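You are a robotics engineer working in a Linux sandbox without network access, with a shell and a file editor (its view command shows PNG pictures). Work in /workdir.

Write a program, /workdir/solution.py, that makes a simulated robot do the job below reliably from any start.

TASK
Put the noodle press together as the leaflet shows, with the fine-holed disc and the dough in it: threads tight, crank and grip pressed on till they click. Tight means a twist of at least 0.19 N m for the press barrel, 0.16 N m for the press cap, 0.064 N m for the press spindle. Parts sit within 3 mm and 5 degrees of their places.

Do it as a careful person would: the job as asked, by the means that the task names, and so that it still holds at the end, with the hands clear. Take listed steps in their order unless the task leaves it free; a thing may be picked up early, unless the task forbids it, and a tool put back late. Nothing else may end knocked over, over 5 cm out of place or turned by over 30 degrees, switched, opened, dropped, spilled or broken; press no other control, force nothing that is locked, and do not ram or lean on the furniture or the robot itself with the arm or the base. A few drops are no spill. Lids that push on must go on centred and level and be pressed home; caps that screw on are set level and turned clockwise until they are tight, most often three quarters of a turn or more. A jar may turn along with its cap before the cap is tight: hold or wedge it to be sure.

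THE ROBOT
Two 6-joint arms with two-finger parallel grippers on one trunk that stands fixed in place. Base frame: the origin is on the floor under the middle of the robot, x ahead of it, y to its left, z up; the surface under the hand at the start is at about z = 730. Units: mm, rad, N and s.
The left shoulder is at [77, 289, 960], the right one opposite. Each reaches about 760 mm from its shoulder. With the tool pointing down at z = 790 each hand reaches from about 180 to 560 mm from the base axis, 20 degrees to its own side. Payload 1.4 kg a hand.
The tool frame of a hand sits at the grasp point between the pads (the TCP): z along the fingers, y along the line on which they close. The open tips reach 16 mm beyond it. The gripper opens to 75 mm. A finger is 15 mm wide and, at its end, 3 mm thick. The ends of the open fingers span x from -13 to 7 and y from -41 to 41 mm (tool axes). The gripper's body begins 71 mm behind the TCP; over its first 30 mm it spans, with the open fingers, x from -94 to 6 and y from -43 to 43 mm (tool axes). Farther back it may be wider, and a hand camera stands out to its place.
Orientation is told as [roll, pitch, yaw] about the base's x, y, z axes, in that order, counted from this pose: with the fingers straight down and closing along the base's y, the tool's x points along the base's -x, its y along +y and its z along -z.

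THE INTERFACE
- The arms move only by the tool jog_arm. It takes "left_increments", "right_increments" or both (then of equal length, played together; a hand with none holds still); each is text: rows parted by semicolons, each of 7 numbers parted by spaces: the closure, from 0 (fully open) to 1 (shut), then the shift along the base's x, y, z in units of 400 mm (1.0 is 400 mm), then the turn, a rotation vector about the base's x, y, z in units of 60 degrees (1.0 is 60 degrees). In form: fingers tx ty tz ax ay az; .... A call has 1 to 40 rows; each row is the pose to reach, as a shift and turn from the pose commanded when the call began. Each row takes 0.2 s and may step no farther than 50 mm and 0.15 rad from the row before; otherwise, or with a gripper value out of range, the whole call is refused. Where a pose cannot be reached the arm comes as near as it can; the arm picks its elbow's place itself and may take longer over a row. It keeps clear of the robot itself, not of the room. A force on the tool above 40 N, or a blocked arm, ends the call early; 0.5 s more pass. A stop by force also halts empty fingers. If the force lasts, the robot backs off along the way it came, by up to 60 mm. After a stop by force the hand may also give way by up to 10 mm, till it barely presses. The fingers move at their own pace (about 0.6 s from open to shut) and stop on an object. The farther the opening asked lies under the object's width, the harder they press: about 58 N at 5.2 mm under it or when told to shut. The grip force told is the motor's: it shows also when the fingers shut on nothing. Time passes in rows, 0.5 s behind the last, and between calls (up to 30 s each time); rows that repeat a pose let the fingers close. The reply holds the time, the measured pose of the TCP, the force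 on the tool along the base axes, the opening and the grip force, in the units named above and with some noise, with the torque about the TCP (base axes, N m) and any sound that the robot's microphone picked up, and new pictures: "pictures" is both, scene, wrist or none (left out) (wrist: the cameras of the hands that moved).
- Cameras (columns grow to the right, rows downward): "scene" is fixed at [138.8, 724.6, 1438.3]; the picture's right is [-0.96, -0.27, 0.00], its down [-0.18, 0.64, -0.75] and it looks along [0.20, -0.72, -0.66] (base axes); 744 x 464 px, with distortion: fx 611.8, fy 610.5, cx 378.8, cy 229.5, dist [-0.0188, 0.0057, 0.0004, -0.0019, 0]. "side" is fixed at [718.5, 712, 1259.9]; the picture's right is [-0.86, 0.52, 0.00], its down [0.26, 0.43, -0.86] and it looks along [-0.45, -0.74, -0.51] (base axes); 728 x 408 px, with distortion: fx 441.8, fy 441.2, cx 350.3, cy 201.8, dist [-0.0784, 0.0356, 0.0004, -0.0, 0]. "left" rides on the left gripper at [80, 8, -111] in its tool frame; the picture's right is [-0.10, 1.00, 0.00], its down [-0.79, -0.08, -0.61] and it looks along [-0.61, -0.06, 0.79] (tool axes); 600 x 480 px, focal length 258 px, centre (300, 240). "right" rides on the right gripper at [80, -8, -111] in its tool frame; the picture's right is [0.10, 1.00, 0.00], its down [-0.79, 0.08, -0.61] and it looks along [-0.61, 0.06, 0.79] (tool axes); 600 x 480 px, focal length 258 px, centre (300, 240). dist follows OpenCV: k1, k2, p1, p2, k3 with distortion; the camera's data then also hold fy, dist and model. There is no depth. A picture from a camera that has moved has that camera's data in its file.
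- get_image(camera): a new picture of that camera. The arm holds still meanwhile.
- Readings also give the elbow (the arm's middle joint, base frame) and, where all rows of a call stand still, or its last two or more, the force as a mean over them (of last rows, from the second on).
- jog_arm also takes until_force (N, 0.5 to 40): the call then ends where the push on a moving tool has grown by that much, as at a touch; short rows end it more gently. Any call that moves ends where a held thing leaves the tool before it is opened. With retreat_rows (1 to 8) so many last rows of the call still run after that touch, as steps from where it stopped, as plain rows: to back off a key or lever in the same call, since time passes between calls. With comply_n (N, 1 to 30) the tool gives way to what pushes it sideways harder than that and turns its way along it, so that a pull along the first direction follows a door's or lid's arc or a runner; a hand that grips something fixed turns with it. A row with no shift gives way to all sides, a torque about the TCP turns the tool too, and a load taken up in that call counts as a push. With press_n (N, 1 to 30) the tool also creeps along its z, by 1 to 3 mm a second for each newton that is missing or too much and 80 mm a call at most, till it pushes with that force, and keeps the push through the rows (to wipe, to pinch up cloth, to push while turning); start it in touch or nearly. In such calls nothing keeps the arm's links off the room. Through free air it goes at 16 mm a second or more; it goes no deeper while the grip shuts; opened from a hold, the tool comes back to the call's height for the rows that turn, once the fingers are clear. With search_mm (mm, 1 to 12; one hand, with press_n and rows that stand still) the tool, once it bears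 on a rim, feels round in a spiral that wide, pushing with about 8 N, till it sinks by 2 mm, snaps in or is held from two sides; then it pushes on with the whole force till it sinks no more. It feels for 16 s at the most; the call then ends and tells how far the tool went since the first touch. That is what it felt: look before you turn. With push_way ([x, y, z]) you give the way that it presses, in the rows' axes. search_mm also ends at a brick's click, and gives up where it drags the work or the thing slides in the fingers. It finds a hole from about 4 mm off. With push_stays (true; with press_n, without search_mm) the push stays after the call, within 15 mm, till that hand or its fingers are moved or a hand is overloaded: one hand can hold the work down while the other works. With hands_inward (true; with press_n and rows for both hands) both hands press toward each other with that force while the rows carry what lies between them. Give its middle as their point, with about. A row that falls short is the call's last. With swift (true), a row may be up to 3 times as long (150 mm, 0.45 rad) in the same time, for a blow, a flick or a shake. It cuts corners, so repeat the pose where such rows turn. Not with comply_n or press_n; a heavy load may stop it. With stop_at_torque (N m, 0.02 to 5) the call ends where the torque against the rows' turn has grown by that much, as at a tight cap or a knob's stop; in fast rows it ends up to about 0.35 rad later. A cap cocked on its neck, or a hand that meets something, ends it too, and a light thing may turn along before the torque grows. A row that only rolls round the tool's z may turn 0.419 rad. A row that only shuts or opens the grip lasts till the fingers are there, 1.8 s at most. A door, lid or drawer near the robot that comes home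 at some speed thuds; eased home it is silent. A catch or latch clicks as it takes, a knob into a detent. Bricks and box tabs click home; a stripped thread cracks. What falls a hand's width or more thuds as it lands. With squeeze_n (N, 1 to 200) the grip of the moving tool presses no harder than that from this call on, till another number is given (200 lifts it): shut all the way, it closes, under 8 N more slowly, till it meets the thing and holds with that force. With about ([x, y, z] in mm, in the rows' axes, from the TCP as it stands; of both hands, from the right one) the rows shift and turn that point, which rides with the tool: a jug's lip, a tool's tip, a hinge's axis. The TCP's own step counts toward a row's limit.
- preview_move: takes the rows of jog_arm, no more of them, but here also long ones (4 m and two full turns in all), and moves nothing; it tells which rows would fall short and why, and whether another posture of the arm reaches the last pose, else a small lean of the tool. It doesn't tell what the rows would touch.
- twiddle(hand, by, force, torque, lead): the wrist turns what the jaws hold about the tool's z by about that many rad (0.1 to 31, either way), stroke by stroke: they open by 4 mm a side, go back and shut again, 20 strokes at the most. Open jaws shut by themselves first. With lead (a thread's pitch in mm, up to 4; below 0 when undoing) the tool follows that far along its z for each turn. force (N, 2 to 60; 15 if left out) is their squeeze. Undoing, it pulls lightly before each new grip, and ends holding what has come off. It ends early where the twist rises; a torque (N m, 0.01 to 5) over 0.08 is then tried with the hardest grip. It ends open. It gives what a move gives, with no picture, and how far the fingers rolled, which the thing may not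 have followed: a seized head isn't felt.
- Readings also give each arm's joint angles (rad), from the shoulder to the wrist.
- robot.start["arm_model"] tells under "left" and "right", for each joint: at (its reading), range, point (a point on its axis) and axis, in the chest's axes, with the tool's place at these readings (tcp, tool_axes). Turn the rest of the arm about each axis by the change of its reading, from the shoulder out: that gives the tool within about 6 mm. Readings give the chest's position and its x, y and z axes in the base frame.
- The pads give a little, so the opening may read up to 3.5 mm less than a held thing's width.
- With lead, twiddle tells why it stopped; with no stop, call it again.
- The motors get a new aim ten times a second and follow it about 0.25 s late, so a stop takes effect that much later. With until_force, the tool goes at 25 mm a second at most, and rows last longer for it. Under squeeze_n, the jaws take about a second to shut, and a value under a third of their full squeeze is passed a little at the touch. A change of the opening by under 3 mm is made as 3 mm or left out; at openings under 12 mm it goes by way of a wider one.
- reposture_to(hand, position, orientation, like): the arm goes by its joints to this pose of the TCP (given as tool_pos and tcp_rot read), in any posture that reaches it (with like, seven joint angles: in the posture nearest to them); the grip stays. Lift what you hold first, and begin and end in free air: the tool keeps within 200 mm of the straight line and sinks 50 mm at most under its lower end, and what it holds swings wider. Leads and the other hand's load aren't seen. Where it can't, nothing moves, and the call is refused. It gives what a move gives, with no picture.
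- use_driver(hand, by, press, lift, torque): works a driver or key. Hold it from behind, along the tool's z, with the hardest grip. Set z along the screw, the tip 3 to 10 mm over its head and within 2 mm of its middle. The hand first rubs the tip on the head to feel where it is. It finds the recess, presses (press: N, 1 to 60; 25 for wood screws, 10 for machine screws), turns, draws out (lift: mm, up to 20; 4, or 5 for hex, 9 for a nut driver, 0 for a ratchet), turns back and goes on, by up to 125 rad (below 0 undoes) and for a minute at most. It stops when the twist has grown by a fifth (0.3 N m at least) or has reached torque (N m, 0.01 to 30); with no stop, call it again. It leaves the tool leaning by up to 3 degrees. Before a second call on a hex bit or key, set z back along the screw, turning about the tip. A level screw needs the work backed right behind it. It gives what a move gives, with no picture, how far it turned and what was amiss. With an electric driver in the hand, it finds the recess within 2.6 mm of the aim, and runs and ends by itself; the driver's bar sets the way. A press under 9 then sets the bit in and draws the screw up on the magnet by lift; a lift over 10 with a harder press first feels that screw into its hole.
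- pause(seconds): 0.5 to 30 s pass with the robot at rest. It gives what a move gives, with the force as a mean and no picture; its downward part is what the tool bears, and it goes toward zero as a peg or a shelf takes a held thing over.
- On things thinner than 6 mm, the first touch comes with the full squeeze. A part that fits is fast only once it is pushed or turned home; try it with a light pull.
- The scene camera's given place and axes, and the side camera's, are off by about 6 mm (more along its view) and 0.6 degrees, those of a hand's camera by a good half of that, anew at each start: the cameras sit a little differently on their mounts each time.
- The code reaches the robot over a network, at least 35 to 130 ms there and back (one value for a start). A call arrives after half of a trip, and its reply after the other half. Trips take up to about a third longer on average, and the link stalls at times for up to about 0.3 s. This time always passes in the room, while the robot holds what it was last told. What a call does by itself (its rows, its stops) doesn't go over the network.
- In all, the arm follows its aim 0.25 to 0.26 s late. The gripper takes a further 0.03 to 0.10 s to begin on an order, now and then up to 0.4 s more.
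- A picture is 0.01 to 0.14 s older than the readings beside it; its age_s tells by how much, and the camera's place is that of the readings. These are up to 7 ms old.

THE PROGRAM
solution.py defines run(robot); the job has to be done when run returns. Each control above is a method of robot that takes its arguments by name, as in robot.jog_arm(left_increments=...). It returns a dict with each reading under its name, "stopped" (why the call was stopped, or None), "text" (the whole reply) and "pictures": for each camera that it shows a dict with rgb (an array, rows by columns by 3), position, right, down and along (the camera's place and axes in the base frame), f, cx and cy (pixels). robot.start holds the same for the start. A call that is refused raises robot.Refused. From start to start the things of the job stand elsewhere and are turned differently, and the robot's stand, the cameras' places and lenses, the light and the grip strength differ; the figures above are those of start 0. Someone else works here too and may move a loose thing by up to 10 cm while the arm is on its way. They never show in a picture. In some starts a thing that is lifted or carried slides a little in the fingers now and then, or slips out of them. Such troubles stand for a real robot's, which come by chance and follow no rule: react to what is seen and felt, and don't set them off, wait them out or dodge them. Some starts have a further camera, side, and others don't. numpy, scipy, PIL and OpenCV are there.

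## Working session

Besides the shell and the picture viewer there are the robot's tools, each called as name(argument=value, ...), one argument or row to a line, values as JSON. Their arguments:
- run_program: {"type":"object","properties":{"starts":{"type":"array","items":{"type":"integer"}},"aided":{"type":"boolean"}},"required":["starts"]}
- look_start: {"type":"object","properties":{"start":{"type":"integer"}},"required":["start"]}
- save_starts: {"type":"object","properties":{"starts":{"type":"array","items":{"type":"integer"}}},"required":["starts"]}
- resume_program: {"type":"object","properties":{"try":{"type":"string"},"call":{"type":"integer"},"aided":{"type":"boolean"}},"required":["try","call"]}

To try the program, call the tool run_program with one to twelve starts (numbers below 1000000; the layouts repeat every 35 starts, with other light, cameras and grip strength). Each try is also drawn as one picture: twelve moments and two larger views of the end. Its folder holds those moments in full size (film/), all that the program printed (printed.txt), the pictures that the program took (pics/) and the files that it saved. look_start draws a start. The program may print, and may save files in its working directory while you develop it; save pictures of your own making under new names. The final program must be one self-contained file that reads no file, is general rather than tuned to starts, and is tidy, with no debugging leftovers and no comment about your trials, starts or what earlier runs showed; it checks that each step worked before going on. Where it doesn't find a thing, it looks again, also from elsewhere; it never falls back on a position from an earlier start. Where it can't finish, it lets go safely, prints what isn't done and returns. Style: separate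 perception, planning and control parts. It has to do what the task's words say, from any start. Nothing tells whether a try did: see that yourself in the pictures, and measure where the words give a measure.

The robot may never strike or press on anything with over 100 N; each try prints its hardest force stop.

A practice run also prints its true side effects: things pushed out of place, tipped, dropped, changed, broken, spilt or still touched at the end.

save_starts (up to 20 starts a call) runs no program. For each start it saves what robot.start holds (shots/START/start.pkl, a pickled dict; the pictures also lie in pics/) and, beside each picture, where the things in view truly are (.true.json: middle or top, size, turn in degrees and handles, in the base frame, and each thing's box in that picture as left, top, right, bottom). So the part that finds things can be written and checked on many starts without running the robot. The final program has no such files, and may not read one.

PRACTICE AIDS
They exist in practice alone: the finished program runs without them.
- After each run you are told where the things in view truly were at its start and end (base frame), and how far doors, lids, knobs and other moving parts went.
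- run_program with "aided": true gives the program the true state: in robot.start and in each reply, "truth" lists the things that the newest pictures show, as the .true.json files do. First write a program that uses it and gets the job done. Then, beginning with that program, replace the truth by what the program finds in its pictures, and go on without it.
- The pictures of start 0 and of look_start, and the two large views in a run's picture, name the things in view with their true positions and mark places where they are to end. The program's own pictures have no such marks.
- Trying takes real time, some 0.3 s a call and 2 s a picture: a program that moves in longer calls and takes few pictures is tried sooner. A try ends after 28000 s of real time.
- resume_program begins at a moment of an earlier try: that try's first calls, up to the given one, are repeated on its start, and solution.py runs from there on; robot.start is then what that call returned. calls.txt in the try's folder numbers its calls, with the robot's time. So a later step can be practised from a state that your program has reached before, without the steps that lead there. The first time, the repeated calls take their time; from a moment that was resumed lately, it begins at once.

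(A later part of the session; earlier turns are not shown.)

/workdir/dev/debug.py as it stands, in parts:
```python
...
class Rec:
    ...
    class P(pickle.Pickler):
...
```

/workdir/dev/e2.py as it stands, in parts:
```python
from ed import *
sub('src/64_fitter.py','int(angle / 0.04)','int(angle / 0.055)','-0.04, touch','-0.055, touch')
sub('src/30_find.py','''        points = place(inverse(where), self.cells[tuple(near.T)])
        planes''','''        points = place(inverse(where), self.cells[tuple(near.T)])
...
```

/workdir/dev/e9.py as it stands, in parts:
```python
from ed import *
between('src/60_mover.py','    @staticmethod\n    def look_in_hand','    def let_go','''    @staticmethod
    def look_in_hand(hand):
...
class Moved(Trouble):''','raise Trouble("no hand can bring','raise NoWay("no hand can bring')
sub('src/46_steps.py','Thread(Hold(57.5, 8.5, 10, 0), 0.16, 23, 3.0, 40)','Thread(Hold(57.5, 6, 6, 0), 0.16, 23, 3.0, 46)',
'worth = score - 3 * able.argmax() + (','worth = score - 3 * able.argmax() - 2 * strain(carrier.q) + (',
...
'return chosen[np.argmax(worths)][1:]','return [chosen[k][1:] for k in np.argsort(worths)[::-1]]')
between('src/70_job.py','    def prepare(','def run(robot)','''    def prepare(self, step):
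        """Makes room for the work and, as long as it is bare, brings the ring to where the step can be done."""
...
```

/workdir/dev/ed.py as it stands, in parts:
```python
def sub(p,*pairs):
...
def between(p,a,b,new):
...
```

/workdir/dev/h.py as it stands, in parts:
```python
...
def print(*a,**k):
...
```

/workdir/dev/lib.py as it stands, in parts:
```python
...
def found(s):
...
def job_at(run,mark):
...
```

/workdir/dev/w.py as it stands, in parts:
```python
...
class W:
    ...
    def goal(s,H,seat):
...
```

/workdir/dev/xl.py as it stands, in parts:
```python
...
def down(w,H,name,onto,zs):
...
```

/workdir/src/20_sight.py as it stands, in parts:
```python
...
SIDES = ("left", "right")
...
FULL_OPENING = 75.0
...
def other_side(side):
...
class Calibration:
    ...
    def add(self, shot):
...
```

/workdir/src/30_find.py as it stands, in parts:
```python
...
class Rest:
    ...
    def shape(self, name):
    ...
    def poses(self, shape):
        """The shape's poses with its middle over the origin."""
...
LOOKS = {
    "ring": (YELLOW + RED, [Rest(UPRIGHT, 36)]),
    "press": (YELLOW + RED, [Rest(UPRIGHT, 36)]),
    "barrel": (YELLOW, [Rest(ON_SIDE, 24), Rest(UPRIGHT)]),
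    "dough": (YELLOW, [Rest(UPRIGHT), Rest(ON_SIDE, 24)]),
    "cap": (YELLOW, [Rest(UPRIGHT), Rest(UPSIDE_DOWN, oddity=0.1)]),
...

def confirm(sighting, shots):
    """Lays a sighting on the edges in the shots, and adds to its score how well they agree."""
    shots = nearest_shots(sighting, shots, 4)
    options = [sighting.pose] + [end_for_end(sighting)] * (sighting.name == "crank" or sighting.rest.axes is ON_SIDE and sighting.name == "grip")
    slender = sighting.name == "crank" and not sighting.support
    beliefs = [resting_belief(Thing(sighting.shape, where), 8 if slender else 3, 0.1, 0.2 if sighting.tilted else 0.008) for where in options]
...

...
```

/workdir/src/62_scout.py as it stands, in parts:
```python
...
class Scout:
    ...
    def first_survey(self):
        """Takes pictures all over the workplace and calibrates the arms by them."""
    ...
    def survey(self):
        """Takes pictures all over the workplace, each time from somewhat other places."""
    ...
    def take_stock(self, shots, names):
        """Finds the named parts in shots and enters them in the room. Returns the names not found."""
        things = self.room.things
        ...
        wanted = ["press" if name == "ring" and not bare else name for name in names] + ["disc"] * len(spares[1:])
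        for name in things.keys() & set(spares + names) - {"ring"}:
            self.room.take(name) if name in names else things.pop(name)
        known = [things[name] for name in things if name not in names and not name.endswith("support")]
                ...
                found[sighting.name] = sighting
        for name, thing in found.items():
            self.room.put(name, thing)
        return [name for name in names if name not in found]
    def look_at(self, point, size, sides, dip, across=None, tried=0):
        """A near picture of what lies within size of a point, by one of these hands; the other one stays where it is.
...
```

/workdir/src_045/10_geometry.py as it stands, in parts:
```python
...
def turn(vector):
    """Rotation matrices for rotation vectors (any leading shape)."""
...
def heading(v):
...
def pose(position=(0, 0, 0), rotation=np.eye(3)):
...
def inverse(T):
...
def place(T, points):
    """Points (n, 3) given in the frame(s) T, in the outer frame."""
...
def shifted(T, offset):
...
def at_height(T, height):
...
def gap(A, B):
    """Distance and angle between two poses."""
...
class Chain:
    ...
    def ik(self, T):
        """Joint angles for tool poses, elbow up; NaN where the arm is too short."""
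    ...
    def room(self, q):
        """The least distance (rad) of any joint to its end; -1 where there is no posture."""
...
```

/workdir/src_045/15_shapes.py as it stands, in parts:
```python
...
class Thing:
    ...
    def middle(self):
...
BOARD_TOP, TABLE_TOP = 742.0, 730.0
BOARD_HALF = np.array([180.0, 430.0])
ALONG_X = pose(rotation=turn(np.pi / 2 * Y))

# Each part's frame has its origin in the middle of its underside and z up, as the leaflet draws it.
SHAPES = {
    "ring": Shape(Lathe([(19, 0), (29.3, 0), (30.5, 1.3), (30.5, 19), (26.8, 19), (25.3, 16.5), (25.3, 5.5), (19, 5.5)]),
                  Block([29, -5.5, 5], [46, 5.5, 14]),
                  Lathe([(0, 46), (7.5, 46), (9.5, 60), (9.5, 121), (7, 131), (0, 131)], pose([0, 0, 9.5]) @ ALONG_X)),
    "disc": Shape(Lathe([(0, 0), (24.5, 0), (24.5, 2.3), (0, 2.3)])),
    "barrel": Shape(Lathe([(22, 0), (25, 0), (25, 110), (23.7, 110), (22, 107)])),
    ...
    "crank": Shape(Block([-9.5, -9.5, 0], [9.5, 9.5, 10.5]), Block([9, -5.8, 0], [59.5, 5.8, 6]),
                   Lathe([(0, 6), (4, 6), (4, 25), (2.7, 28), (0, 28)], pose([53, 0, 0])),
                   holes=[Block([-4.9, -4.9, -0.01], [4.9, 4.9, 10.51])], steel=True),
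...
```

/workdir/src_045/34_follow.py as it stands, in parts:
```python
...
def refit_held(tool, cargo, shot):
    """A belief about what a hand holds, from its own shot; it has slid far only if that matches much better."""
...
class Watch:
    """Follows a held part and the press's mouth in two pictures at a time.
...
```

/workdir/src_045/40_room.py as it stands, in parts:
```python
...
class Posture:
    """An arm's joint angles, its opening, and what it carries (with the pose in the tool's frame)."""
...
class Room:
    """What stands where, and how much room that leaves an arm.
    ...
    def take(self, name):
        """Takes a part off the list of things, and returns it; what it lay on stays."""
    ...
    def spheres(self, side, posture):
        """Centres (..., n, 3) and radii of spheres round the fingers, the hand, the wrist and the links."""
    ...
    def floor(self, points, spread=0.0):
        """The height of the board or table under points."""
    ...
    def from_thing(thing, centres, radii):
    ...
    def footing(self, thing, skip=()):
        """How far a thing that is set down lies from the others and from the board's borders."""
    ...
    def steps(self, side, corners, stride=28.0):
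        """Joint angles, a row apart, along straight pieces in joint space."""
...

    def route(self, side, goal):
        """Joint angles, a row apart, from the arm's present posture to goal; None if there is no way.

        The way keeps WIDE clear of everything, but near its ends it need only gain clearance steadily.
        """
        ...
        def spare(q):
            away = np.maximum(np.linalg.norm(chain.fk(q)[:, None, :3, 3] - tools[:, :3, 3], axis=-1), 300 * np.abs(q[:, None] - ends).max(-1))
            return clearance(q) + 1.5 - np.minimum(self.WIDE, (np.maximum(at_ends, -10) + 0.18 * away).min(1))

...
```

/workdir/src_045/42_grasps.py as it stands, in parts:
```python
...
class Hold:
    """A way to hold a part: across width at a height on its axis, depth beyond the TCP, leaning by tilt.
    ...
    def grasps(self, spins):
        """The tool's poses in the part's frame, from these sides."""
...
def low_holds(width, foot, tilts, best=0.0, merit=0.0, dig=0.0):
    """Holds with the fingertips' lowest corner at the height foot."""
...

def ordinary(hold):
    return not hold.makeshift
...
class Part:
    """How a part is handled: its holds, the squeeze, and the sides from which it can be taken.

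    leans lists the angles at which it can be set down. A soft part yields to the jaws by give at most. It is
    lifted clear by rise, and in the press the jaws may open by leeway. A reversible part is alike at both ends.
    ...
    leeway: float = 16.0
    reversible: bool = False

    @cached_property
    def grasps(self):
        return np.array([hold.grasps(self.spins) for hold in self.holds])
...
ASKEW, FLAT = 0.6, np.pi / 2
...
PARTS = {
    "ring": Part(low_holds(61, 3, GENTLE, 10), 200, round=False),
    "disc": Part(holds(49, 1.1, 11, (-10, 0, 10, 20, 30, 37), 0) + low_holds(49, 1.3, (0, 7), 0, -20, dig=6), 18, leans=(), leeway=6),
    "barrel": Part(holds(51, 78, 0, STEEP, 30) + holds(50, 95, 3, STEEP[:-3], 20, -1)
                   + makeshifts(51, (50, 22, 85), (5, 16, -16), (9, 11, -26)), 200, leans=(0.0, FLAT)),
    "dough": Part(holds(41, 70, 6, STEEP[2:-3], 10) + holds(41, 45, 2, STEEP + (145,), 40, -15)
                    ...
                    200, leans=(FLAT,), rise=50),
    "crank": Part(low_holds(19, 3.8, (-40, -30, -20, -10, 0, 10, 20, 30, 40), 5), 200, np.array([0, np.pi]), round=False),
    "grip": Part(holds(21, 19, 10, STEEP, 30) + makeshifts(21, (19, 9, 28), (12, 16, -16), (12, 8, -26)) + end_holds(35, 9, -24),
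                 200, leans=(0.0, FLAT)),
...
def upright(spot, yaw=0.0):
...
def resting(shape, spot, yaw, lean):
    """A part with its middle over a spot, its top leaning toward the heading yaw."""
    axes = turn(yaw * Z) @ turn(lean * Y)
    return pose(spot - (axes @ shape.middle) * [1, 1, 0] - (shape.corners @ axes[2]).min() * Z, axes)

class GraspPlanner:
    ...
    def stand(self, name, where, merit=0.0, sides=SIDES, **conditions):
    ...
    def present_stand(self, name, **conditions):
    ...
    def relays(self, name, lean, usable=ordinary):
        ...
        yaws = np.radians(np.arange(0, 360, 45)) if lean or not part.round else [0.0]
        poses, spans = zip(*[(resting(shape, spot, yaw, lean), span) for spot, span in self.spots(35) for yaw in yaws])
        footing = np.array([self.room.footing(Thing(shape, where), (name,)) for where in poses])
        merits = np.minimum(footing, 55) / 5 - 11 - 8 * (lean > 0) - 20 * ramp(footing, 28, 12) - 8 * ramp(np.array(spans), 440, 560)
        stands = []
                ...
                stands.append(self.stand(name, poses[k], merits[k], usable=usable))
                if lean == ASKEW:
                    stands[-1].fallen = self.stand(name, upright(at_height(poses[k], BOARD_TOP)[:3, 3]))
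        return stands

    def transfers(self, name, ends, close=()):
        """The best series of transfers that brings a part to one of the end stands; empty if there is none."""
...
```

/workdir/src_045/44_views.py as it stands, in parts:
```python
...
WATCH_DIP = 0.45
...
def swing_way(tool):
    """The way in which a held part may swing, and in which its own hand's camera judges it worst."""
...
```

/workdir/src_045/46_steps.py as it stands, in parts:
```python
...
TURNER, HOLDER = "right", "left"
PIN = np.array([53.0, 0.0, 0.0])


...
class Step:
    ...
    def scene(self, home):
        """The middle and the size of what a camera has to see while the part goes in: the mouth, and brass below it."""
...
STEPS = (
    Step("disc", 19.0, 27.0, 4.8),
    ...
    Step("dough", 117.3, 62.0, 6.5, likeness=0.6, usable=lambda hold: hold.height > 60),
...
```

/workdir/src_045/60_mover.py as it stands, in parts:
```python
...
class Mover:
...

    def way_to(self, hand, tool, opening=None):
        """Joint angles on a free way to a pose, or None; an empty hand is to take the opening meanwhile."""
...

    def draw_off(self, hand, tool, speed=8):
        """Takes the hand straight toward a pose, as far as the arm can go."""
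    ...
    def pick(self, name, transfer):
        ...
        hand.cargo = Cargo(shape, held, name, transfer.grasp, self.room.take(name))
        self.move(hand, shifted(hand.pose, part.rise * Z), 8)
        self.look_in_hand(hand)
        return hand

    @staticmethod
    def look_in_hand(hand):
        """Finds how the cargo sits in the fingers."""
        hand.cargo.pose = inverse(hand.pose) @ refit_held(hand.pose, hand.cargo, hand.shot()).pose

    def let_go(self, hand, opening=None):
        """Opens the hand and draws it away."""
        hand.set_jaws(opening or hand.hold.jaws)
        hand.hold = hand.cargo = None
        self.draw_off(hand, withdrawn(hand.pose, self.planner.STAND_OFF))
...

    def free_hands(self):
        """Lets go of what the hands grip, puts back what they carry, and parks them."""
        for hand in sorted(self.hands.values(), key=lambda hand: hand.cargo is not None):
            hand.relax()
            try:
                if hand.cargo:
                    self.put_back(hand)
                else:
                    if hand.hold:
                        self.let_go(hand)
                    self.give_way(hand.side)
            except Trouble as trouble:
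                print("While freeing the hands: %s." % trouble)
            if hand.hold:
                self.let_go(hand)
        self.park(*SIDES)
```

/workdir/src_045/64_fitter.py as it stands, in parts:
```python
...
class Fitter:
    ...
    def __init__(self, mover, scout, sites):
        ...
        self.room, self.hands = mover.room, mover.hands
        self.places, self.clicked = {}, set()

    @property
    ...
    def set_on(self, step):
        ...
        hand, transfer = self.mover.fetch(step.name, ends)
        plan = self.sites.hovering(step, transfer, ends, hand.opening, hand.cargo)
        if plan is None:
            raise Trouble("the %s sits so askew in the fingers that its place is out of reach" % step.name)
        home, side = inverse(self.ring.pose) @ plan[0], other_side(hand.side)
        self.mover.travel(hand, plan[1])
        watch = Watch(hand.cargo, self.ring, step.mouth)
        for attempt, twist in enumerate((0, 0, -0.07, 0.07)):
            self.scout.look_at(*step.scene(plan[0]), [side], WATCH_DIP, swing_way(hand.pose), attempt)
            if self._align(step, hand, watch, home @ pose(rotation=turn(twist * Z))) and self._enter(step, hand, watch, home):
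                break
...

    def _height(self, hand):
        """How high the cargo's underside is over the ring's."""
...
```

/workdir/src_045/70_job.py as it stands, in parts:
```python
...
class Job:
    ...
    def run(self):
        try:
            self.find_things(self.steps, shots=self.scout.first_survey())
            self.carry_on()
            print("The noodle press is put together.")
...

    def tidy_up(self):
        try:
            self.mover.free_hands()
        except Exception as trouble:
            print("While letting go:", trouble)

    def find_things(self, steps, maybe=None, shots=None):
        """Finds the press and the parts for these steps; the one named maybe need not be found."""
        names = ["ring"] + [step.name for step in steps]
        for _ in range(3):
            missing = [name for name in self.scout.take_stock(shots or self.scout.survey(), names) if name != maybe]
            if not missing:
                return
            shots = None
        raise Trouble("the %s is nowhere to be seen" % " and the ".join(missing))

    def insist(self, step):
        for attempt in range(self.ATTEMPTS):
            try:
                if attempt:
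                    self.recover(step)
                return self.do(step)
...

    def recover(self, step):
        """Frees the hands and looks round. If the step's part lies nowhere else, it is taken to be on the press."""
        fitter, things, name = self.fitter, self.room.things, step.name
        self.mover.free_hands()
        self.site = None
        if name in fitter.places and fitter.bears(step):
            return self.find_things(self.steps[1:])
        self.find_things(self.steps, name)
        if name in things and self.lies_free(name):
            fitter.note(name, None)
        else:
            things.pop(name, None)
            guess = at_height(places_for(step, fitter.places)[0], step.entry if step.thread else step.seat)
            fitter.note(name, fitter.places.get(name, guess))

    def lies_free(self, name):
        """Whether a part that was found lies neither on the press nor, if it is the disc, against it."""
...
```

```bash
cd /workdir/dev; cat > e.py <<'E'
from ed import *
sub('src/15_shapes.py','''ALONG_X = pose(rotation=turn(np.pi / 2 * Y))
''','''ALONG_X = pose(rotation=turn(np.pi / 2 * Y))
PIN = np.array([53.0, 0.0, 0.0])
''','pose([53, 0, 0])','pose(PIN)')
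sub('src/46_steps.py','''PIN = np.array([53.0, 0.0, 0.0])
''','')
sub('src/42_grasps.py','''def ordinary(hold):''','''def pin_holds():
    """Makeshift holds for the pin of a crank on its flank, with the fingertips' lowest corner on the board."""
    return [Hold(8, height, 16 - (4.8 - (10 if tilt > 0 else 7) * np.cos(tilt)) / abs(np.sin(tilt)), tilt, merit,
                 pose(PIN, turn(np.pi / 2 * Z)), dig=3, gape=gape, makeshift=True)
            for tilt in np.radians([-80, -70, -60, -50, 55, 65, 75, 85]) for height, gape, merit in ((21, 14, -5), (23, 9, -15))]


def ordinary(hold):''',
'''    leans lists the angles at which it can be set down. A soft''','''    leans lists the angles, about its axis hinge, at which it can be set down. A soft''',
'''    reversible: bool = False

''','''    reversible: bool = False
    hinge: np.ndarray = field(default_factory=lambda: Y)

''',
'''    "crank": Part(low_holds(19, 3.8, (-40, -30, -20, -10, 0, 10, 20, 30, 40), 5), 200, np.array([0, np.pi]), round=False),
''','''    "crank": Part(low_holds(19, 3.8, (-40, -30, -20, -10, 0, 10, 20, 30, 40), 5) + pin_holds(), 200, np.array([0, np.pi]),
                  round=False, leans=(0.0, ASKEW, -ASKEW), hinge=X),
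''',
'''    """A part with its middle over a spot, its top leaning toward the heading yaw."""
    axes = turn(yaw * Z) @ turn(lean * Y)
''','''    """A part with its middle over a spot, turned by the vector lean and then by the angle yaw."""
    axes = turn(yaw * Z) @ turn(lean)
''',
'''resting(shape, spot, yaw, lean), span)''','''resting(shape, spot, yaw, lean * part.hinge), span)''',
'''8 * (lean > 0)''','''8 * (lean != 0)''',
'''                if lean == ASKEW:
                    stands[-1].fallen = self.stand(name, upright(at_height(poses[k], BOARD_TOP)[:3, 3]))
''','''                if abs(lean) == ASKEW:
                    stands[-1].fallen = self.stand(name, upright(at_height(poses[k], BOARD_TOP)[:3, 3], heading(poses[k][:3, 0])))
''')
sub('src/30_find.py','''def confirm(sighting, shots):
    """Lays a sighting on the edges in the shots, and adds to its score how well they agree."""''','''def confirm(sighting, shots, fallen):
    """Lays a sighting on the edges in the shots, and adds to its score how well they agree; a fallen crank is sought round it."""''',
'''    slender = sighting.name''','''    slender = fallen and sighting.name''','''            confirm(sighting, shots)''','''            confirm(sighting, shots, bool(known))''')
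E
python3 e.py; cat > c3.py <<'E'
from lib import *
J=job_at(sys.argv[1],'crank'); room=J.room; rng=np.random.default_rng(int(sys.argv[2])); step=STEPS[6]
room.take('crank'); J.fitter.ring.pose=at_height(J.fitter.ring.pose,BOARD_TOP)
ends=J.sites.end_stands(step,J.fitter.ring.pose,J.fitter.places); print({k:t.middle.round().tolist() for k,t in room.things.items()})
n=0
while n<14:
    r=LOOKS['crank'][1][2+rng.integers(2)]; P=shifted(r.poses(SHAPES['crank'])[rng.integers(36)],np.array([rng.uniform(300,560),rng.uniform(-480,-150),742]))
    th=Thing(SHAPES['crank'],P)
    if room.footing(th,('crank',))<1 or room.floor(th.middle[None])[0]<742: continue
    n+=1; room.things['crank']=th; t0=time.time()
    T=J.grasps.transfers('crank',ends) or J.grasps.transfers('crank',ends,tuple(room.things))
    print(th.middle.round(),'z',P[:2,2].round(1),'foot %.0f'%room.footing(th,('crank',)),'start %.0f'%J.grasps.present_stand('crank',usable=lambda h:True).best,[(t.side[0],int(round(np.degrees(t.hold.tilt))),t.hold.gape,t.goal[:2,3].round().tolist()) for t in T],'%.0f s'%(time.time()-t0),flush=True)
E
export OMP_NUM_THREADS=1; python3 c3.py 045_start709 0 > /tmp/a0 2>&1 & python3 c3.py 045_start723 1 > /tmp/a1 2>&1; wait; cat /tmp/a0 /tmp/a1
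```

```text
{'spare disc 0': [320.0, 52.0, 750.0], 'spare disc 2': [320.0, 223.0, 746.0], 'grip': [538.0, -142.0, 754.0], "crank's support": [389.0, -408.0, 746.0], 'ring': [345.0, -142.0, 858.0], "disc's support": [319.0, 142.0, 750.0], "spindle's support": [499.0, -410.0, 756.0]}
[ 511. -179.  750.] z [ 0. -1.] foot 7 start 8 [('r', 55, 14, [390.0, -318.0]), ('r', 10, 16.0, [331.0, -190.0])] 6 s
[ 490. -301.  750.] z [ 0.5 -0.9] foot 80 start -inf [('r', 75, 9, [469.0, -276.0]), ('r', 20, 16.0, [331.0, -190.0])] 19 s
[ 512. -479.  750.] z [0.5 0.9] foot 39 start -inf [] 0 s
[ 524. -301.  750.] z [-0.9  0.5] foot 55 start 9 [('r', -70, 14, [325.0, -487.0]), ('r', 20, 16.0, [331.0, -190.0])] 19 s
[ 474. -266.  750.] z [ 0.6 -0.8] foot 80 start -inf [] 0 s
[ 400. -151.  750.] z [-0.6  0.8] foot 15 start -inf [] 0 s
[ 478. -265.  750.] z [0.2 1. ] foot 80 start 6 [('r', -70, 14, [502.0, -328.0]), ('r', 20, 16.0, [331.0, -190.0])] 20 s
[ 401. -435.  750.] z [ 0.9 -0.5] foot 4 start -2 [('r', 75, 9, [469.0, -276.0]), ('r', 20, 16.0, [331.0, -190.0])] 20 s
[ 437. -378.  750.] z [ 0.9 -0.3] foot 19 start -inf [] 0 s
[ 531. -172.  750.] z [0.2 1. ] foot 18 start -inf [('r', 75, 9, [434.0, -326.0]), ('r', 20, 16.0, [331.0, -190.0])] 20 s
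[ 449. -374.  750.] z [-0.9 -0.5] foot 5 start 9 [('r', -70, 14, [325.0, -487.0]), ('r', 20, 16.0, [331.0, -190.0])] 20 s
[ 388. -351.  750.] z [ 0.5 -0.9] foot 13 start -inf [] 0 s
[ 359. -274.  750.] z [-0.6 -0.8] foot 21 start 9 [('r', 55, 14, [495.0, -248.0]), ('r', 10, 16.0, [331.0, -190.0])] 6 s
[ 516. -220.  750.] z [ 0.5 -0.9] foot 33 start -19 [('r', -80, 9, [397.0, -308.0]), ('r', 20, 16.0, [331.0, -190.0])] 18 s
{'spare disc 1': [327.0, 97.0, 749.0], 'spare disc 2': [330.0, 268.0, 746.0], 'grip': [295.0, -221.0, 752.0], 'ring': [339.0, -78.0, 859.0], "disc's support": [330.0, 180.0, 747.0], "spindle's support": [500.0, -367.0, 757.0], "crank's support": [392.0, -365.0, 745.0]}
[ 547. -432.  750.] z [-0.  1.] foot 28 start 9 [('r', -70, 14, [436.0, -230.0]), ('r', 20, 16.0, [325.0, -126.0])] 12 s
[ 381. -340.  750.] z [0.3 0.9] foot 5 start -inf [('r', 55, 14, [516.0, -234.0]), ('r', 20, 16.0, [325.0, -126.0])] 7 s
[ 406. -299.  750.] z [-0.9 -0.3] foot 7 start 8 [('r', -50, 14, [328.0, -431.0]), ('r', 10, 16.0, [325.0, -126.0])] 5 s
[ 496. -302.  750.] z [ 0. -1.] foot 35 start 8 [('r', -70, 14, [471.0, -266.0]), ('r', 20, 16.0, [325.0, -126.0])] 12 s
[ 335. -347.  750.] z [0.3 0.9] foot 22 start 9 [('r', 75, 14, [473.0, -283.0]), ('r', 20, 16.0, [325.0, -126.0])] 13 s
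[ 368. -232.  750.] z [-0.9  0.3] foot 53 start -3 [('r', -80, 9, [327.0, -408.0]), ('r', 20, 16.0, [325.0, -126.0])] 17 s
[ 426. -156.  750.] z [1.  0.2] foot 50 start -inf [] 0 s
[ 488. -301.  750.] z [0.3 0.9] foot 25 start -3 [('r', -80, 9, [327.0, -443.0]), ('r', 20, 16.0, [325.0, -126.0])] 18 s
[ 330. -274.  750.] z [-0.  1.] foot 25 start -inf [] 0 s
[ 459. -177.  750.] z [-1. -0.] foot 80 start 10 [('r', -50, 14, [328.0, -431.0]), ('r', 10, 16.0, [325.0, -126.0])] 6 s
[ 437. -328.  750.] z [ 0.2 -1. ] foot 6 start -8 [('r', -80, 9, [330.0, -299.0]), ('r', 10, 16.0, [325.0, -126.0])] 18 s
[ 467. -199.  750.] z [ 0.3 -0.9] foot 80 start 7 [('r', -70, 14, [436.0, -265.0]), ('r', 20, 16.0, [325.0, -126.0])] 13 s
[ 368. -203.  750.] z [-0.5  0.9] foot 23 start -inf [('r', -70, 14, [436.0, -265.0]), ('r', 20, 16.0, [325.0, -126.0])] 12 s
[ 433. -232.  750.] z [-0. -1.] foot 80 start 9 [('r', 55, 14, [516.0, -234.0]), ('r', 20, 16.0, [325.0, -126.0])] 6 s
```

```bash
cd /workdir/dev; cat > c4.py <<'E'
from lib import *
J=job_at('045_start709','crank'); room=J.room; part=PARTS['crank']
room.take('crank')
for sg in (2,3):
  r=LOOKS['crank'][1][sg]
  for P in r.poses(SHAPES['crank']):
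    if np.hypot(*(P[:2,2]-[0.6,-0.8]))>0.1: continue
    P=shifted(P,np.array([474,-266,742.])); th=Thing(SHAPES['crank'],P); room.things['crank']=th
    print(sg,P[:3,0].round(2))
    for k,h in enumerate(part.holds):
        if not h.makeshift or h.gape<10: continue
        for s in range(2):
            T=P@part.grasps[k,s]
            if T[2,2]>-0.3: continue
            q=room.chains['right'].ik(T[None]); c,ra,_=room.spheres('right',Posture(q,h.jaws))
            print('  ',round(np.degrees(h.tilt)),s,'room %.2f'%room.chains['right'].room(q)[0],'floor %.1f'%((c[...,2]-ra-742).min()),'own %.1f'%room.from_thing(th,*room.spheres('right',Posture(q,11))[:2])[0],q.round(1))
E
OMP_NUM_THREADS=1 python3 c4.py
```

```text
2 [ 0.76  0.64 -0.07]
   -80 0 room -0.11 floor 0.8 own 0.2 [[ 0.1  0.9  1.3  1.   1.5 -2.1]]
   -70 0 room -0.19 floor 1.1 own 1.6 [[ 0.1  1.   1.1  1.2  1.3 -2.2]]
   -60 0 room -0.28 floor 1.3 own 1.6 [[ 0.   1.2  0.8  1.5  1.2 -2.3]]
   -50 0 room -1.00 floor nan own 80.0 [[-0.   nan  nan  nan  1.1 -2.4]]
   55 1 room -1.00 floor nan own 80.0 [[-0.1  nan  nan  nan  1.2  0.7]]
   65 1 room -1.00 floor nan own 80.0 [[-0.1  nan  nan  nan  1.3  0.8]]
   75 1 room 0.19 floor 1.0 own 1.6 [[-0.   1.3  0.7  1.4  1.4  0.8]]
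   85 1 room 0.45 floor 0.7 own 1.8 [[0.  1.1 1.  1.1 1.5 0.9]]
3 [-0.76 -0.64 -0.07]
   -80 1 room -0.24 floor 0.8 own 0.2 [[ 0.   0.7  1.8  0.7  1.4 -2.2]]
   -70 1 room -0.33 floor 1.1 own 1.6 [[-0.   0.8  1.6  0.9  1.3 -2.3]]
   -60 1 room -0.44 floor 1.3 own 1.6 [[-0.1  0.9  1.4  1.2  1.2 -2.4]]
   -50 1 room -0.55 floor 1.4 own 1.8 [[-0.1  1.1  1.2  1.4  1.1 -2.6]]
   55 0 room 0.01 floor 1.4 own 1.6 [[-0.2  1.4  0.6  1.6  1.2  0.5]]
   65 0 room 0.34 floor 1.2 own 1.6 [[-0.2  1.2  1.1  1.2  1.2  0.6]]
   75 0 room 0.59 floor 1.0 own 1.6 [[-0.1  1.   1.3  1.   1.3  0.7]]
   85 0 room 0.81 floor 0.7 own 1.8 [[-0.1  0.8  1.5  0.8  1.5  0.8]]
```

```bash
cd /workdir/dev; sed -i 's/16 - (4.8 - (10 if/16 - (4 - (10 if/; s/pose(PIN, turn(np.pi \/ 2 \* Z)), dig=3,/pose(PIN, turn(np.pi \/ 2 * Z)), dig=3.5,/' ../src/42_grasps.py; cat > c5.py <<'E'
from lib import *
J=job_at(sys.argv[1],'crank'); room=J.room; rng=np.random.default_rng(int(sys.argv[2])); step=STEPS[6]
room.take('crank'); J.fitter.ring.pose=at_height(J.fitter.ring.pose,BOARD_TOP)
n=0; ok=0
while n<150:
    r=LOOKS['crank'][1][2+rng.integers(2)]; P=shifted(r.poses(SHAPES['crank'])[rng.integers(36)],np.array([rng.uniform(300,560),rng.uniform(-480,-150),742]))
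    th=Thing(SHAPES['crank'],P)
    if room.footing(th,('crank',))<1 or room.floor(th.middle[None])[0]<742 or np.hypot(*(th.middle-J.fitter.ring.pose[:3,3])[:2])<100: continue
    n+=1; room.things['crank']=th
    b=max(J.grasps.present_stand('crank',usable=lambda h:True,close=c).best for c in ((),tuple(room.things)))
    ok+=np.isfinite(b)
    if not np.isfinite(b): print(th.middle.round(),'z',P[:2,2].round(1),'foot %.0f'%room.footing(th,('crank',)),end='; ')
print(ok,n)
E
export OMP_NUM_THREADS=1; python3 c5.py 045_start709 0 > /tmp/a0 2>&1 & python3 c5.py 045_start723 1 > /tmp/a1 2>&1; wait; cat /tmp/a0 /tmp/a1
```

```text
[ 512. -479.  750.] z [0.5 0.9] foot 39; [ 528. -461.  750.] z [ 1.  -0.2] foot 6; [ 552. -475.  750.] z [0.5 0.9] foot 23; [ 553. -186.  750.] z [ 0.8 -0.6] foot 10; [ 540. -392.  750.] z [1.  0.2] foot 17; [ 433. -173.  750.] z [-1. -0.] foot 58; [ 519. -458.  750.] z [ 0.3 -0.9] foot 24; [ 446. -385.  750.] z [0.9 0.3] foot 13; [ 521. -432.  750.] z [-0.5  0.9] foot 6; [ 541. -233.  750.] z [0.3 0.9] foot 35; [ 364. -433.  750.] z [0.9 0.5] foot 6; [ 538. -458.  750.] z [ 0.8 -0.6] foot 25; [ 507. -406.  750.] z [-0.9 -0.3] foot 1; [ 448. -207.  750.] z [-0.9  0.3] foot 71; [ 534. -452.  750.] z [0.2 1. ] foot 6; [ 546. -426.  750.] z [ 0.9 -0.5] foot 13; [ 497. -252.  750.] z [0.9 0.5] foot 80; [ 555. -290.  750.] z [ 0.9 -0.3] foot 45; [ 464. -362.  750.] z [-0.8 -0.6] foot 7; [ 408. -277.  750.] z [-0.6  0.8] foot 80; [ 553. -259.  750.] z [ 0.9 -0.3] foot 33; [ 533. -464.  750.] z [0.8 0.6] foot 13; [ 465. -220.  750.] z [-0.9  0.3] foot 80; [ 443. -417.  750.] z [ 0.3 -0.9] foot 5; [ 447. -155.  750.] z [-0.8 -0.6] foot 59; [ 533. -163.  750.] z [0.3 0.9] foot 10; [ 377. -290.  750.] z [-0.9  0.5] foot 52; [ 473. -262.  750.] z [-0.6  0.8]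 foot 80; [ 474. -478.  750.] z [ 0.6 -0.8] foot 19; [ 411. -274.  750.] z [-0.6  0.8] foot 76; [ 538. -232.  750.] z [0.9 0.5] foot 40; [ 544. -472.  750.] z [ 1. -0.] foot 19; 118 150
[ 426. -156.  750.] z [1.  0.2] foot 50; [ 330. -274.  750.] z [-0.  1.] foot 25; [ 513. -255.  750.] z [ 0.8 -0.6] foot 70; [ 528. -324.  750.] z [0.8 0.6] foot 21; [ 530. -262.  750.] z [0.9 0.3] foot 59; [ 353. -386.  750.] z [ 0.5 -0.9] foot 2; [ 553. -386.  750.] z [0.2 1. ] foot 4; [ 349. -257.  750.] z [-0.2  1. ] foot 33; [ 544. -473.  750.] z [0.9 0.5] foot 18; [ 325. -235.  750.] z [-1.  -0.2] foot 2; [ 505. -178.  750.] z [0.9 0.3] foot 80; [ 434. -380.  750.] z [0.6 0.8] foot 3; [ 380. -311.  750.] z [ 0.9 -0.3] foot 4; [ 523. -407.  750.] z [0.5 0.9] foot 10; [ 538. -428.  750.] z [ 0.8 -0.6] foot 35; [ 551. -228.  750.] z [ 0.9 -0.3] foot 54; [ 536. -182.  750.] z [0.8 0.6] foot 48; [ 446. -223.  750.] z [-0.9  0.3] foot 80; [ 535. -244.  750.] z [0.5 0.9] foot 45; [ 322. -266.  750.] z [0.9 0.5] foot 5; [ 540. -171.  750.] z [0.8 0.6] foot 44; 129 150
```

```bash
cd /workdir/dev; cat > e.py <<'E'
from ed import *
sub('src/40_room.py','''    def route(self, side, goal):
        """Joint angles, a row apart, from the arm's present posture to goal; None if there is no way.

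        The way keeps WIDE clear of everything,''','''    def route(self, side, goal, wide):
        """Joint angles, a row apart, from the arm's present posture to goal; None if there is no way.

        The way keeps wide clear of everything,''','np.minimum(self.WIDE, (np.maximum(at_ends','np.minimum(wide, (np.maximum(at_ends')
between('src/60_mover.py','    def way_to(self','    def draw_off(self','''    def way_to(self, hand, tool, opening=None, wide=Room.WIDE):
        """Joint angles on a free way to a pose, or None; an empty hand is to take the opening meanwhile."""
        self.room.postures = {side: each.posture for side, each in self.hands.items()}
        if opening is not None:
            self.room.postures[hand.side].opening = max(opening, hand.opening)
        return self.room.route(hand.side, hand.chain.ik(tool), wide)

    def travel(self, hand, tool, opening=None, path=None):
        """Takes the hand to a pose on a free way. Where the robot's own guard bars that, it comes back and goes a wider way."""
        for wide in Room.WIDE + np.array([0, 14, 28]):
            start, path = hand.joints, self.way_to(hand, tool, opening, wide) if path is None else path
            if path is None:
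                break
            hand.follow(path, None if opening is None else 1 - opening / FULL_OPENING)
            if not hand.fell_short:
                return self.check(hand)
            hand.follow(np.vstack([start, path[:np.abs(path - hand.joints).max(1).argmin()]])[::-1])
            self.check(hand)
            path = None
        raise Trouble("there is no free way for the %s hand" % hand.side)

''')
sub('src/60_mover.py','''        self.move(hand, shifted(hand.pose, part.rise * Z), 8)
        self.look_in_hand(hand)
        return hand

    @staticmethod
    def look_in_hand(hand):
        """Finds how the cargo sits in the fingers."""
        hand.cargo.pose = inverse(hand.pose) @ refit_held(hand.pose, hand.cargo, hand.shot()).pose
''','''        self.move(hand, shifted(hand.pose, part.rise * Z), 8)
        if self.look_in_hand(hand):
            self.draw_off(hand, shifted(hand.pose, 40 * Z))
            self.look_in_hand(hand)
        return hand

    @staticmethod
    def look_in_hand(hand):
        """Finds how the cargo sits in the fingers, and tells whether it has swung far between them."""
        before = hand.cargo.pose
        hand.cargo.pose = inverse(hand.pose) @ refit_held(hand.pose, hand.cargo, hand.shot()).pose
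        return gap(before, hand.cargo.pose)[1] > 0.25
''')
between('src/60_mover.py','    def free_hands(self','\0','''    def free_hands(self):
        """Lets go of what the hands grip, puts back what they carry, and parks them."""
        for _ in range(3):
            try:
                for hand in sorted(self.hands.values(), key=lambda hand: hand.cargo is not None):
                    hand.relax()
                    if hand.cargo:
                        self.put_back(hand)
                    elif hand.hold:
                        self.let_go(hand)
                    self.give_way(hand.side)
                return self.park(*SIDES)
            except Trouble as trouble:
                print("While freeing the hands: %s." % trouble)
        raise Trouble("the hands cannot be freed")

    def lay_down(self, hand):
        """Lowers the cargo till it rests on whatever is below, and lets it go."""
        drop = place(hand.pose @ hand.cargo.pose, hand.cargo.shape.corners)[:, 2].min() - BOARD_TOP
        self.draw_off(hand, shifted(hand.pose, -drop * Z), until_force=15)
        self.let_go(hand)
''') if False else None
s=open('/workdir/src/60_mover.py').read(); i=s.index('    def free_hands(self')
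s=s[:i]+'''    def free_hands(self):
        """Lets go of what the hands grip, puts back what they carry, and parks them."""
        for _ in range(3):
            try:
                for hand in sorted(self.hands.values(), key=lambda hand: hand.cargo is not None):
                    hand.relax()
                    if hand.cargo:
                        self.put_back(hand)
                    elif hand.hold:
                        self.let_go(hand)
                    self.give_way(hand.side)
                return self.park(*SIDES)
            except Trouble as trouble:
                print("While freeing the hands: %s." % trouble)
        raise Trouble("the hands cannot be freed")

    def lay_down(self, hand):
        """Lowers the cargo till it rests on whatever is below, and lets it go."""
        drop = place(hand.pose @ hand.cargo.pose, hand.cargo.shape.corners)[:, 2].min() - BOARD_TOP
        hand.move(shifted(hand.pose, -drop * Z), 5, until_force=15)
        self.let_go(hand)
'''
open('/workdir/src/60_mover.py','w').write(s)
sub('src/62_scout.py','''        """Finds the named parts in shots and enters them in the room. Returns the names not found."""''',
'''        """Finds the named parts in shots and enters them in the room. Returns the names not found, whose entries stay."""''',
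'''        for name in things.keys() & set(spares + names) - {"ring"}:
''','''        former = {name: things[name] for name in names if name in things}
        for name in things.keys() & set(spares + names) - {"ring"}:
''','''        for name, thing in found.items():
            self.room.put''','''        for name, thing in {**former, **found}.items():
            self.room.put''')
sub('src/70_job.py','''            self.find_things(self.steps, shots=self.scout.first_survey())
''','''            self.find_things(self.steps, [step.name for step in self.steps], self.scout.first_survey())
''')
between('src/70_job.py','    def tidy_up(self','    def insist(self','''    def tidy_up(self):
        with suppress(Exception):
            self.mover.free_hands()
        for hand in self.mover.hands.values():
            if hand.cargo:
                with suppress(Exception):
                    self.mover.lay_down(hand)

    def find_things(self, steps, needed=(), shots=None):
        """Finds the press and the parts for these steps, and returns the names of those that are missing.

        It looks twice for any of them, and three times for the press and those needed.
        """
        for attempt in range(3):
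            missing = self.scout.take_stock(shots or self.scout.survey(), ["ring"] + [step.name for step in steps])
            lacking, shots = [name for name in missing if name == "ring" or name in needed], None
            if not missing or attempt and not lacking:
                return missing
        raise Trouble("the %s is nowhere to be seen" % " and the ".join(lacking))

''')
between('src/70_job.py','    def recover(self','    def lies_free(self','''    def recover(self, step):
        """Frees the hands and looks round. A part that has been over the press and lies nowhere else is taken to be on it."""
        fitter, name = self.fitter, step.name
        self.mover.free_hands()
        self.site = None
        if name in fitter.places and fitter.bears(step):
            return self.find_things(self.steps[1:])
        if name not in self.find_things(self.steps, {name} - fitter.offered) and self.lies_free(name):
            return fitter.note(name, None)
        if name in self.room.things:
            self.room.take(name)
        guess = at_height(places_for(step, fitter.places)[0], step.entry if step.thread else step.seat)
        fitter.note(name, fitter.places.get(name, guess))

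''')
sub('src/64_fitter.py','''        self.places, self.clicked = {}, set()
''','''        self.places, self.offered, self.clicked = {}, set(), set()
''','''        plan = self.sites.hovering(step, transfer, ends, hand.opening, hand.cargo)
        if plan is None:
            raise Trouble("the %s sits so askew in the fingers that its place is out of reach" % step.name)
        home, side = inverse(self.ring.pose) @ plan[0], other_side(hand.side)
        self.mover.travel(hand, plan[1])
        watch = Watch(hand.cargo, self.ring, step.mouth)
        for attempt, twist in enumerate((0, 0, -0.07, 0.07)):
            self.scout.look_at(*step.scene(plan[0]), [side], WATCH_DIP, swing_way(hand.pose), attempt)
''','''        home, side = self._hover(step, hand, transfer, ends), other_side(hand.side)
        watch = Watch(hand.cargo, self.ring, step.mouth)
        for attempt, twist in enumerate((0, 0, -0.07, 0.07)):
            if attempt and self.mover.look_in_hand(hand):
                self.mover.park(side)
                home = self._hover(step, hand, transfer, ends)
            self.scout.look_at(*step.scene(self.ring.pose @ home), [side], WATCH_DIP, swing_way(hand.pose), attempt)
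''','''    def _height(self, hand):''','''    def _hover(self, step, hand, transfer, ends):
        """Brings the cargo over the press, and returns where it is to go in the ring's frame."""
        plan = self.sites.hovering(step, transfer, ends, hand.opening, hand.cargo)
        if plan is None:
            raise Trouble("the %s sits so askew in the fingers that its place is out of reach" % step.name)
        self.mover.travel(hand, plan[1])
        self.offered.add(step.name)
        return inverse(self.ring.pose) @ plan[0]

    def _height(self, hand):''')
E
python3 e.py; grep -n "route(" ../src/*.py dry.py; cat dry.py | head -60; cd ..; dev/lg.sh 045_start727 0 9999 | grep -B14 -A4 "Trouble with the dough" | head -60
```

```text
../src/40_room.py:165:    def route(self, side, goal, wide):
../src/60_mover.py:56:        return self.room.route(hand.side, hand.chain.ik(tool), wide)
# dry run of all planning on surveyed layouts: dry.py seed layouts...
from lib import *
def setup(s,seed):
    cal,D=survey(s); cal.shift_ranges(); F=found(s); rng=np.random.default_rng(seed*100+s)
    discs=[f for f in F if f.name=='disc']; fine=min(discs,key=lambda f:np.linalg.norm(f.middle-D['C']['fine-holed disc']))
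    things={}
    for k,f in enumerate(F):
        if f.name=='barrel' and knurl_lead(f.pose,nearest_shots(f,cal.shots,4))<0: f.pose=end_for_end(f)
        if f.name=='dough' and f.pose[2,2]<-0.1: f.pose=end_for_end(f)
        things[f.name if f.name!='disc' or f is fine else 'spare disc %d'%k]=f
    cal.shots=[]
    if seed:
        B=cal.board_pose; cal.board=cal.board+rng.normal(0,[8,10,0.02])*(1 if seed<10 else 2); M=cal.board_pose@inverse(B)
        for t in things.values(): t.pose=M@t.pose
    job=Job.__new__(Job); job.room=room=Room(cal); job.grasps=GraspPlanner(room); room.postures=dict(job.grasps.parked); room.things=things
    job.sites=SitePlanner(room,job.grasps); job.steps,job.site=list(STEPS),None
    return job,rng
class DryMover(Mover):
    def __init__(s,job,rng): s.room,s.planner,s.rng,s.log=job.room,job.grasps,rng,[]; s.hands={k:None for k in SIDES}
    def park(s,*a): pass
    def pick(s,name,t):
        class H: pass
        h=H(); h.side=t.side; h.opening=t.hold.width
        h.cargo=Cargo(SHAPES[name],inverse(t.grasp),name,t.grasp,s.room.take(name))
        s.log.append('%s:%s%d/%d/%d'%(name[:3],t.side[0],round(np.degrees(t.hold.tilt)),t.hold.height,t.hold.depth) if name in LOOSE else name[:3]+t.side[0]); return h
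    def set_down(s,h,thing,release):
        thing.pose=shifted(thing.pose,s.rng.normal(0,[3,3,0])); s.room.put(h.cargo.name,thing)
class DryFitter(Fitter):
    def set_on(s,step):
        ends=s.sites.end_stands(step,s.ring.pose,s.places)
        hand,t=s.mover.fetch(step.name,ends)
        plan=s.sites.hovering(step,t,ends,hand.opening,hand.cargo)
        if plan is None: raise Trouble('no hovering '+step.name)
        s.note(step.name,at_height(inverse(s.ring.pose)@plan[0],step.seat))
        if step.name=='spindle': s.note('spindle',upright(step.seat*Z,s.mover.rng.uniform(0,1.57)))
    def secure(s,step):
        if step.thread or step.name=='grip':
            score,hold,grasp=s.sites.press_hold(HOLDER,HANDLE)
            if not np.isfinite(score): raise Trouble('no handle hold '+step.name)
            others=Posture(s.room.chains[HOLDER].ik(s.ring.pose@grasp),hold.jaws)
            if step.thread:
                a,b=s.sites.stroke(step.thread.hold,s._foot(step),others)
                if a-b<1.2: s.mover.log.append('STROKE %.1f'%(a-b))
            elif not np.isfinite(s.sites.press_hold(TURNER,PARTS['crank'],s.places['crank'],others)[0]): raise Trouble('no hub hold')
def dry(s,seed):
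    job,rng=setup(s,seed); job.mover=DryMover(job,rng); job.fitter=DryFitter(job.mover,None,job.sites); t0=time.time(); res='ok'
    try:
        for step in STEPS: job.do(step)
    except Trouble as e: res='FAIL %s: %s'%(step.name,e)
    except Exception as e: res='CRASH %s: %r'%(step.name,e)
    print(seed,s,'%.0fs'%(time.time()-t0),res,'|',' '.join(job.mover.log),flush=True); return job
if __name__=='__main__':
    for s in map(int,sys.argv[2:]): dry(s,int(sys.argv[1]))
186 press [342.2 -212.8 742.4] 9.0 barrel [329,-221,805] y-160 t0 [750,860]; ring [333,-171,752] y-94 t0 [742,761]
189 swing -1.8 right pos [342. -212.2 848.5] F [2.6 0.3 1. ] T [-0.12 0.15 0.06] w 49.7 gf 27.1
192 press [341.9 -213.5 743.7] 8.1 barrel [329,-221,805] y96 t0 [749,860]; ring [334,-171,752] y-95 t0 [742,761]
195 swing -1.8 right pos [340.5 -210.9 850.9] F [-1.2 0.2 -0.8] T [-0.13 0.24 -0.24] w 48.9 gf 25.3 ['stopped in row 9 (right hand): the torque grew by the amount asked; ']
197 swing -0.1 right pos [341.3 -211.9 850.8] F [3.6 -0.4 -1. ] T [-0.14 0.18 0.23] w 48.9 gf 53.6
198 swing -0.1 right pos [341.1 -212.7 850.7] F [1.4 0.6 -0.5] T [-0.04 0.06 0.32] w 48.9 gf 53.8
199 swing -0.1 right pos [340.4 -212.6 850.8] F [2.1 2.2 0.3] T [0.05 0.1 0.34] w 48.9 gf 54.0
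200 swing -0.1 right pos [340.7 -212.3 850.9] F [1.8 0.6 -0.6] T [0.21 0.01 0.36] w 48.9 gf 53.9
201 swing -0.1 right pos [340.1 -212.2 851. ] F [1.6 1.6 -0.6] T [0.19 0.04 0.35] w 48.9 gf 54.0
202 swing -0.1 right pos [339.7 -212.3 851.2] F [2.3 0.1 0.8] T [0.1 0.04 0.58] w 48.9 gf 54.1
212 inspect barrel (array([0.2,0.4,-0.5]),array([0.4,0. ,-0.1]),'yaw 87.0') barrel [329,-222,804] y15 t0 [749,859]; ring [333,-172,751] y-95 t0 [742,761]
212 MARK dough t 408 wall 1007
212 plan dough [('left',-55,70,6,[342,-214,851],1)]
214 plan dough [('left',-45,70,6,[473,-24,742],1),('right',20,70,6,[342,-214,851],1)]
221 PRINT Trouble with the dough: the left hand was stopped (stopped in row 2 (left hand): the force on the tool passed its limit at 40 N (the readings are from after the stop); ).
224 PRINT While freeing the hands: there is no free way for the left hand.
269 stock missing {'spare disc 0': ([377,180,748],1.64),'spare disc 2': ([383,8,747],1.64),'piston': ([482,241,749],1.58),'cap': ([631,-520,756],1.56),'spindle': ([583,-444,799],1.55),'grip'
269 plan dough [('left',-50,71,9,[467,150,742],1),('left',45,70,6,[342,-214,851],1)]
278 picked left pos [663.7 44.3 765. ] F [-3.5 0.9 -1.7] T [0. -0.03 0.02] w 31.9 gf 6.7 dough [687,26,756] y-92 t100 [723,789]
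278 PRINT Trouble with the dough: there is no free way for the left hand.
281 PRINT While freeing the hands: there is no free way for the left hand.
326 stock missing {'spare disc 0': ([377,180,748],1.64),'spare disc 2': ([383,8,747],1.64),'piston': ([481,242,750],1.58),'cap': ([630,-520,757],1.56),'spindle': ([581,-444,800],1.55),'grip'
326 plan dough [('left',-35,70,6,[468,115,742],1),('right',35,70,6,[341,-214,851],1)]
334 picked left pos [646.4 26.6 775.7] F [-6. 3.4 -2.1] T [-0.07 -0.05 0.02] w 34.8 gf 2.9 dough [674,5,767] y126 t103 [732,801]
```

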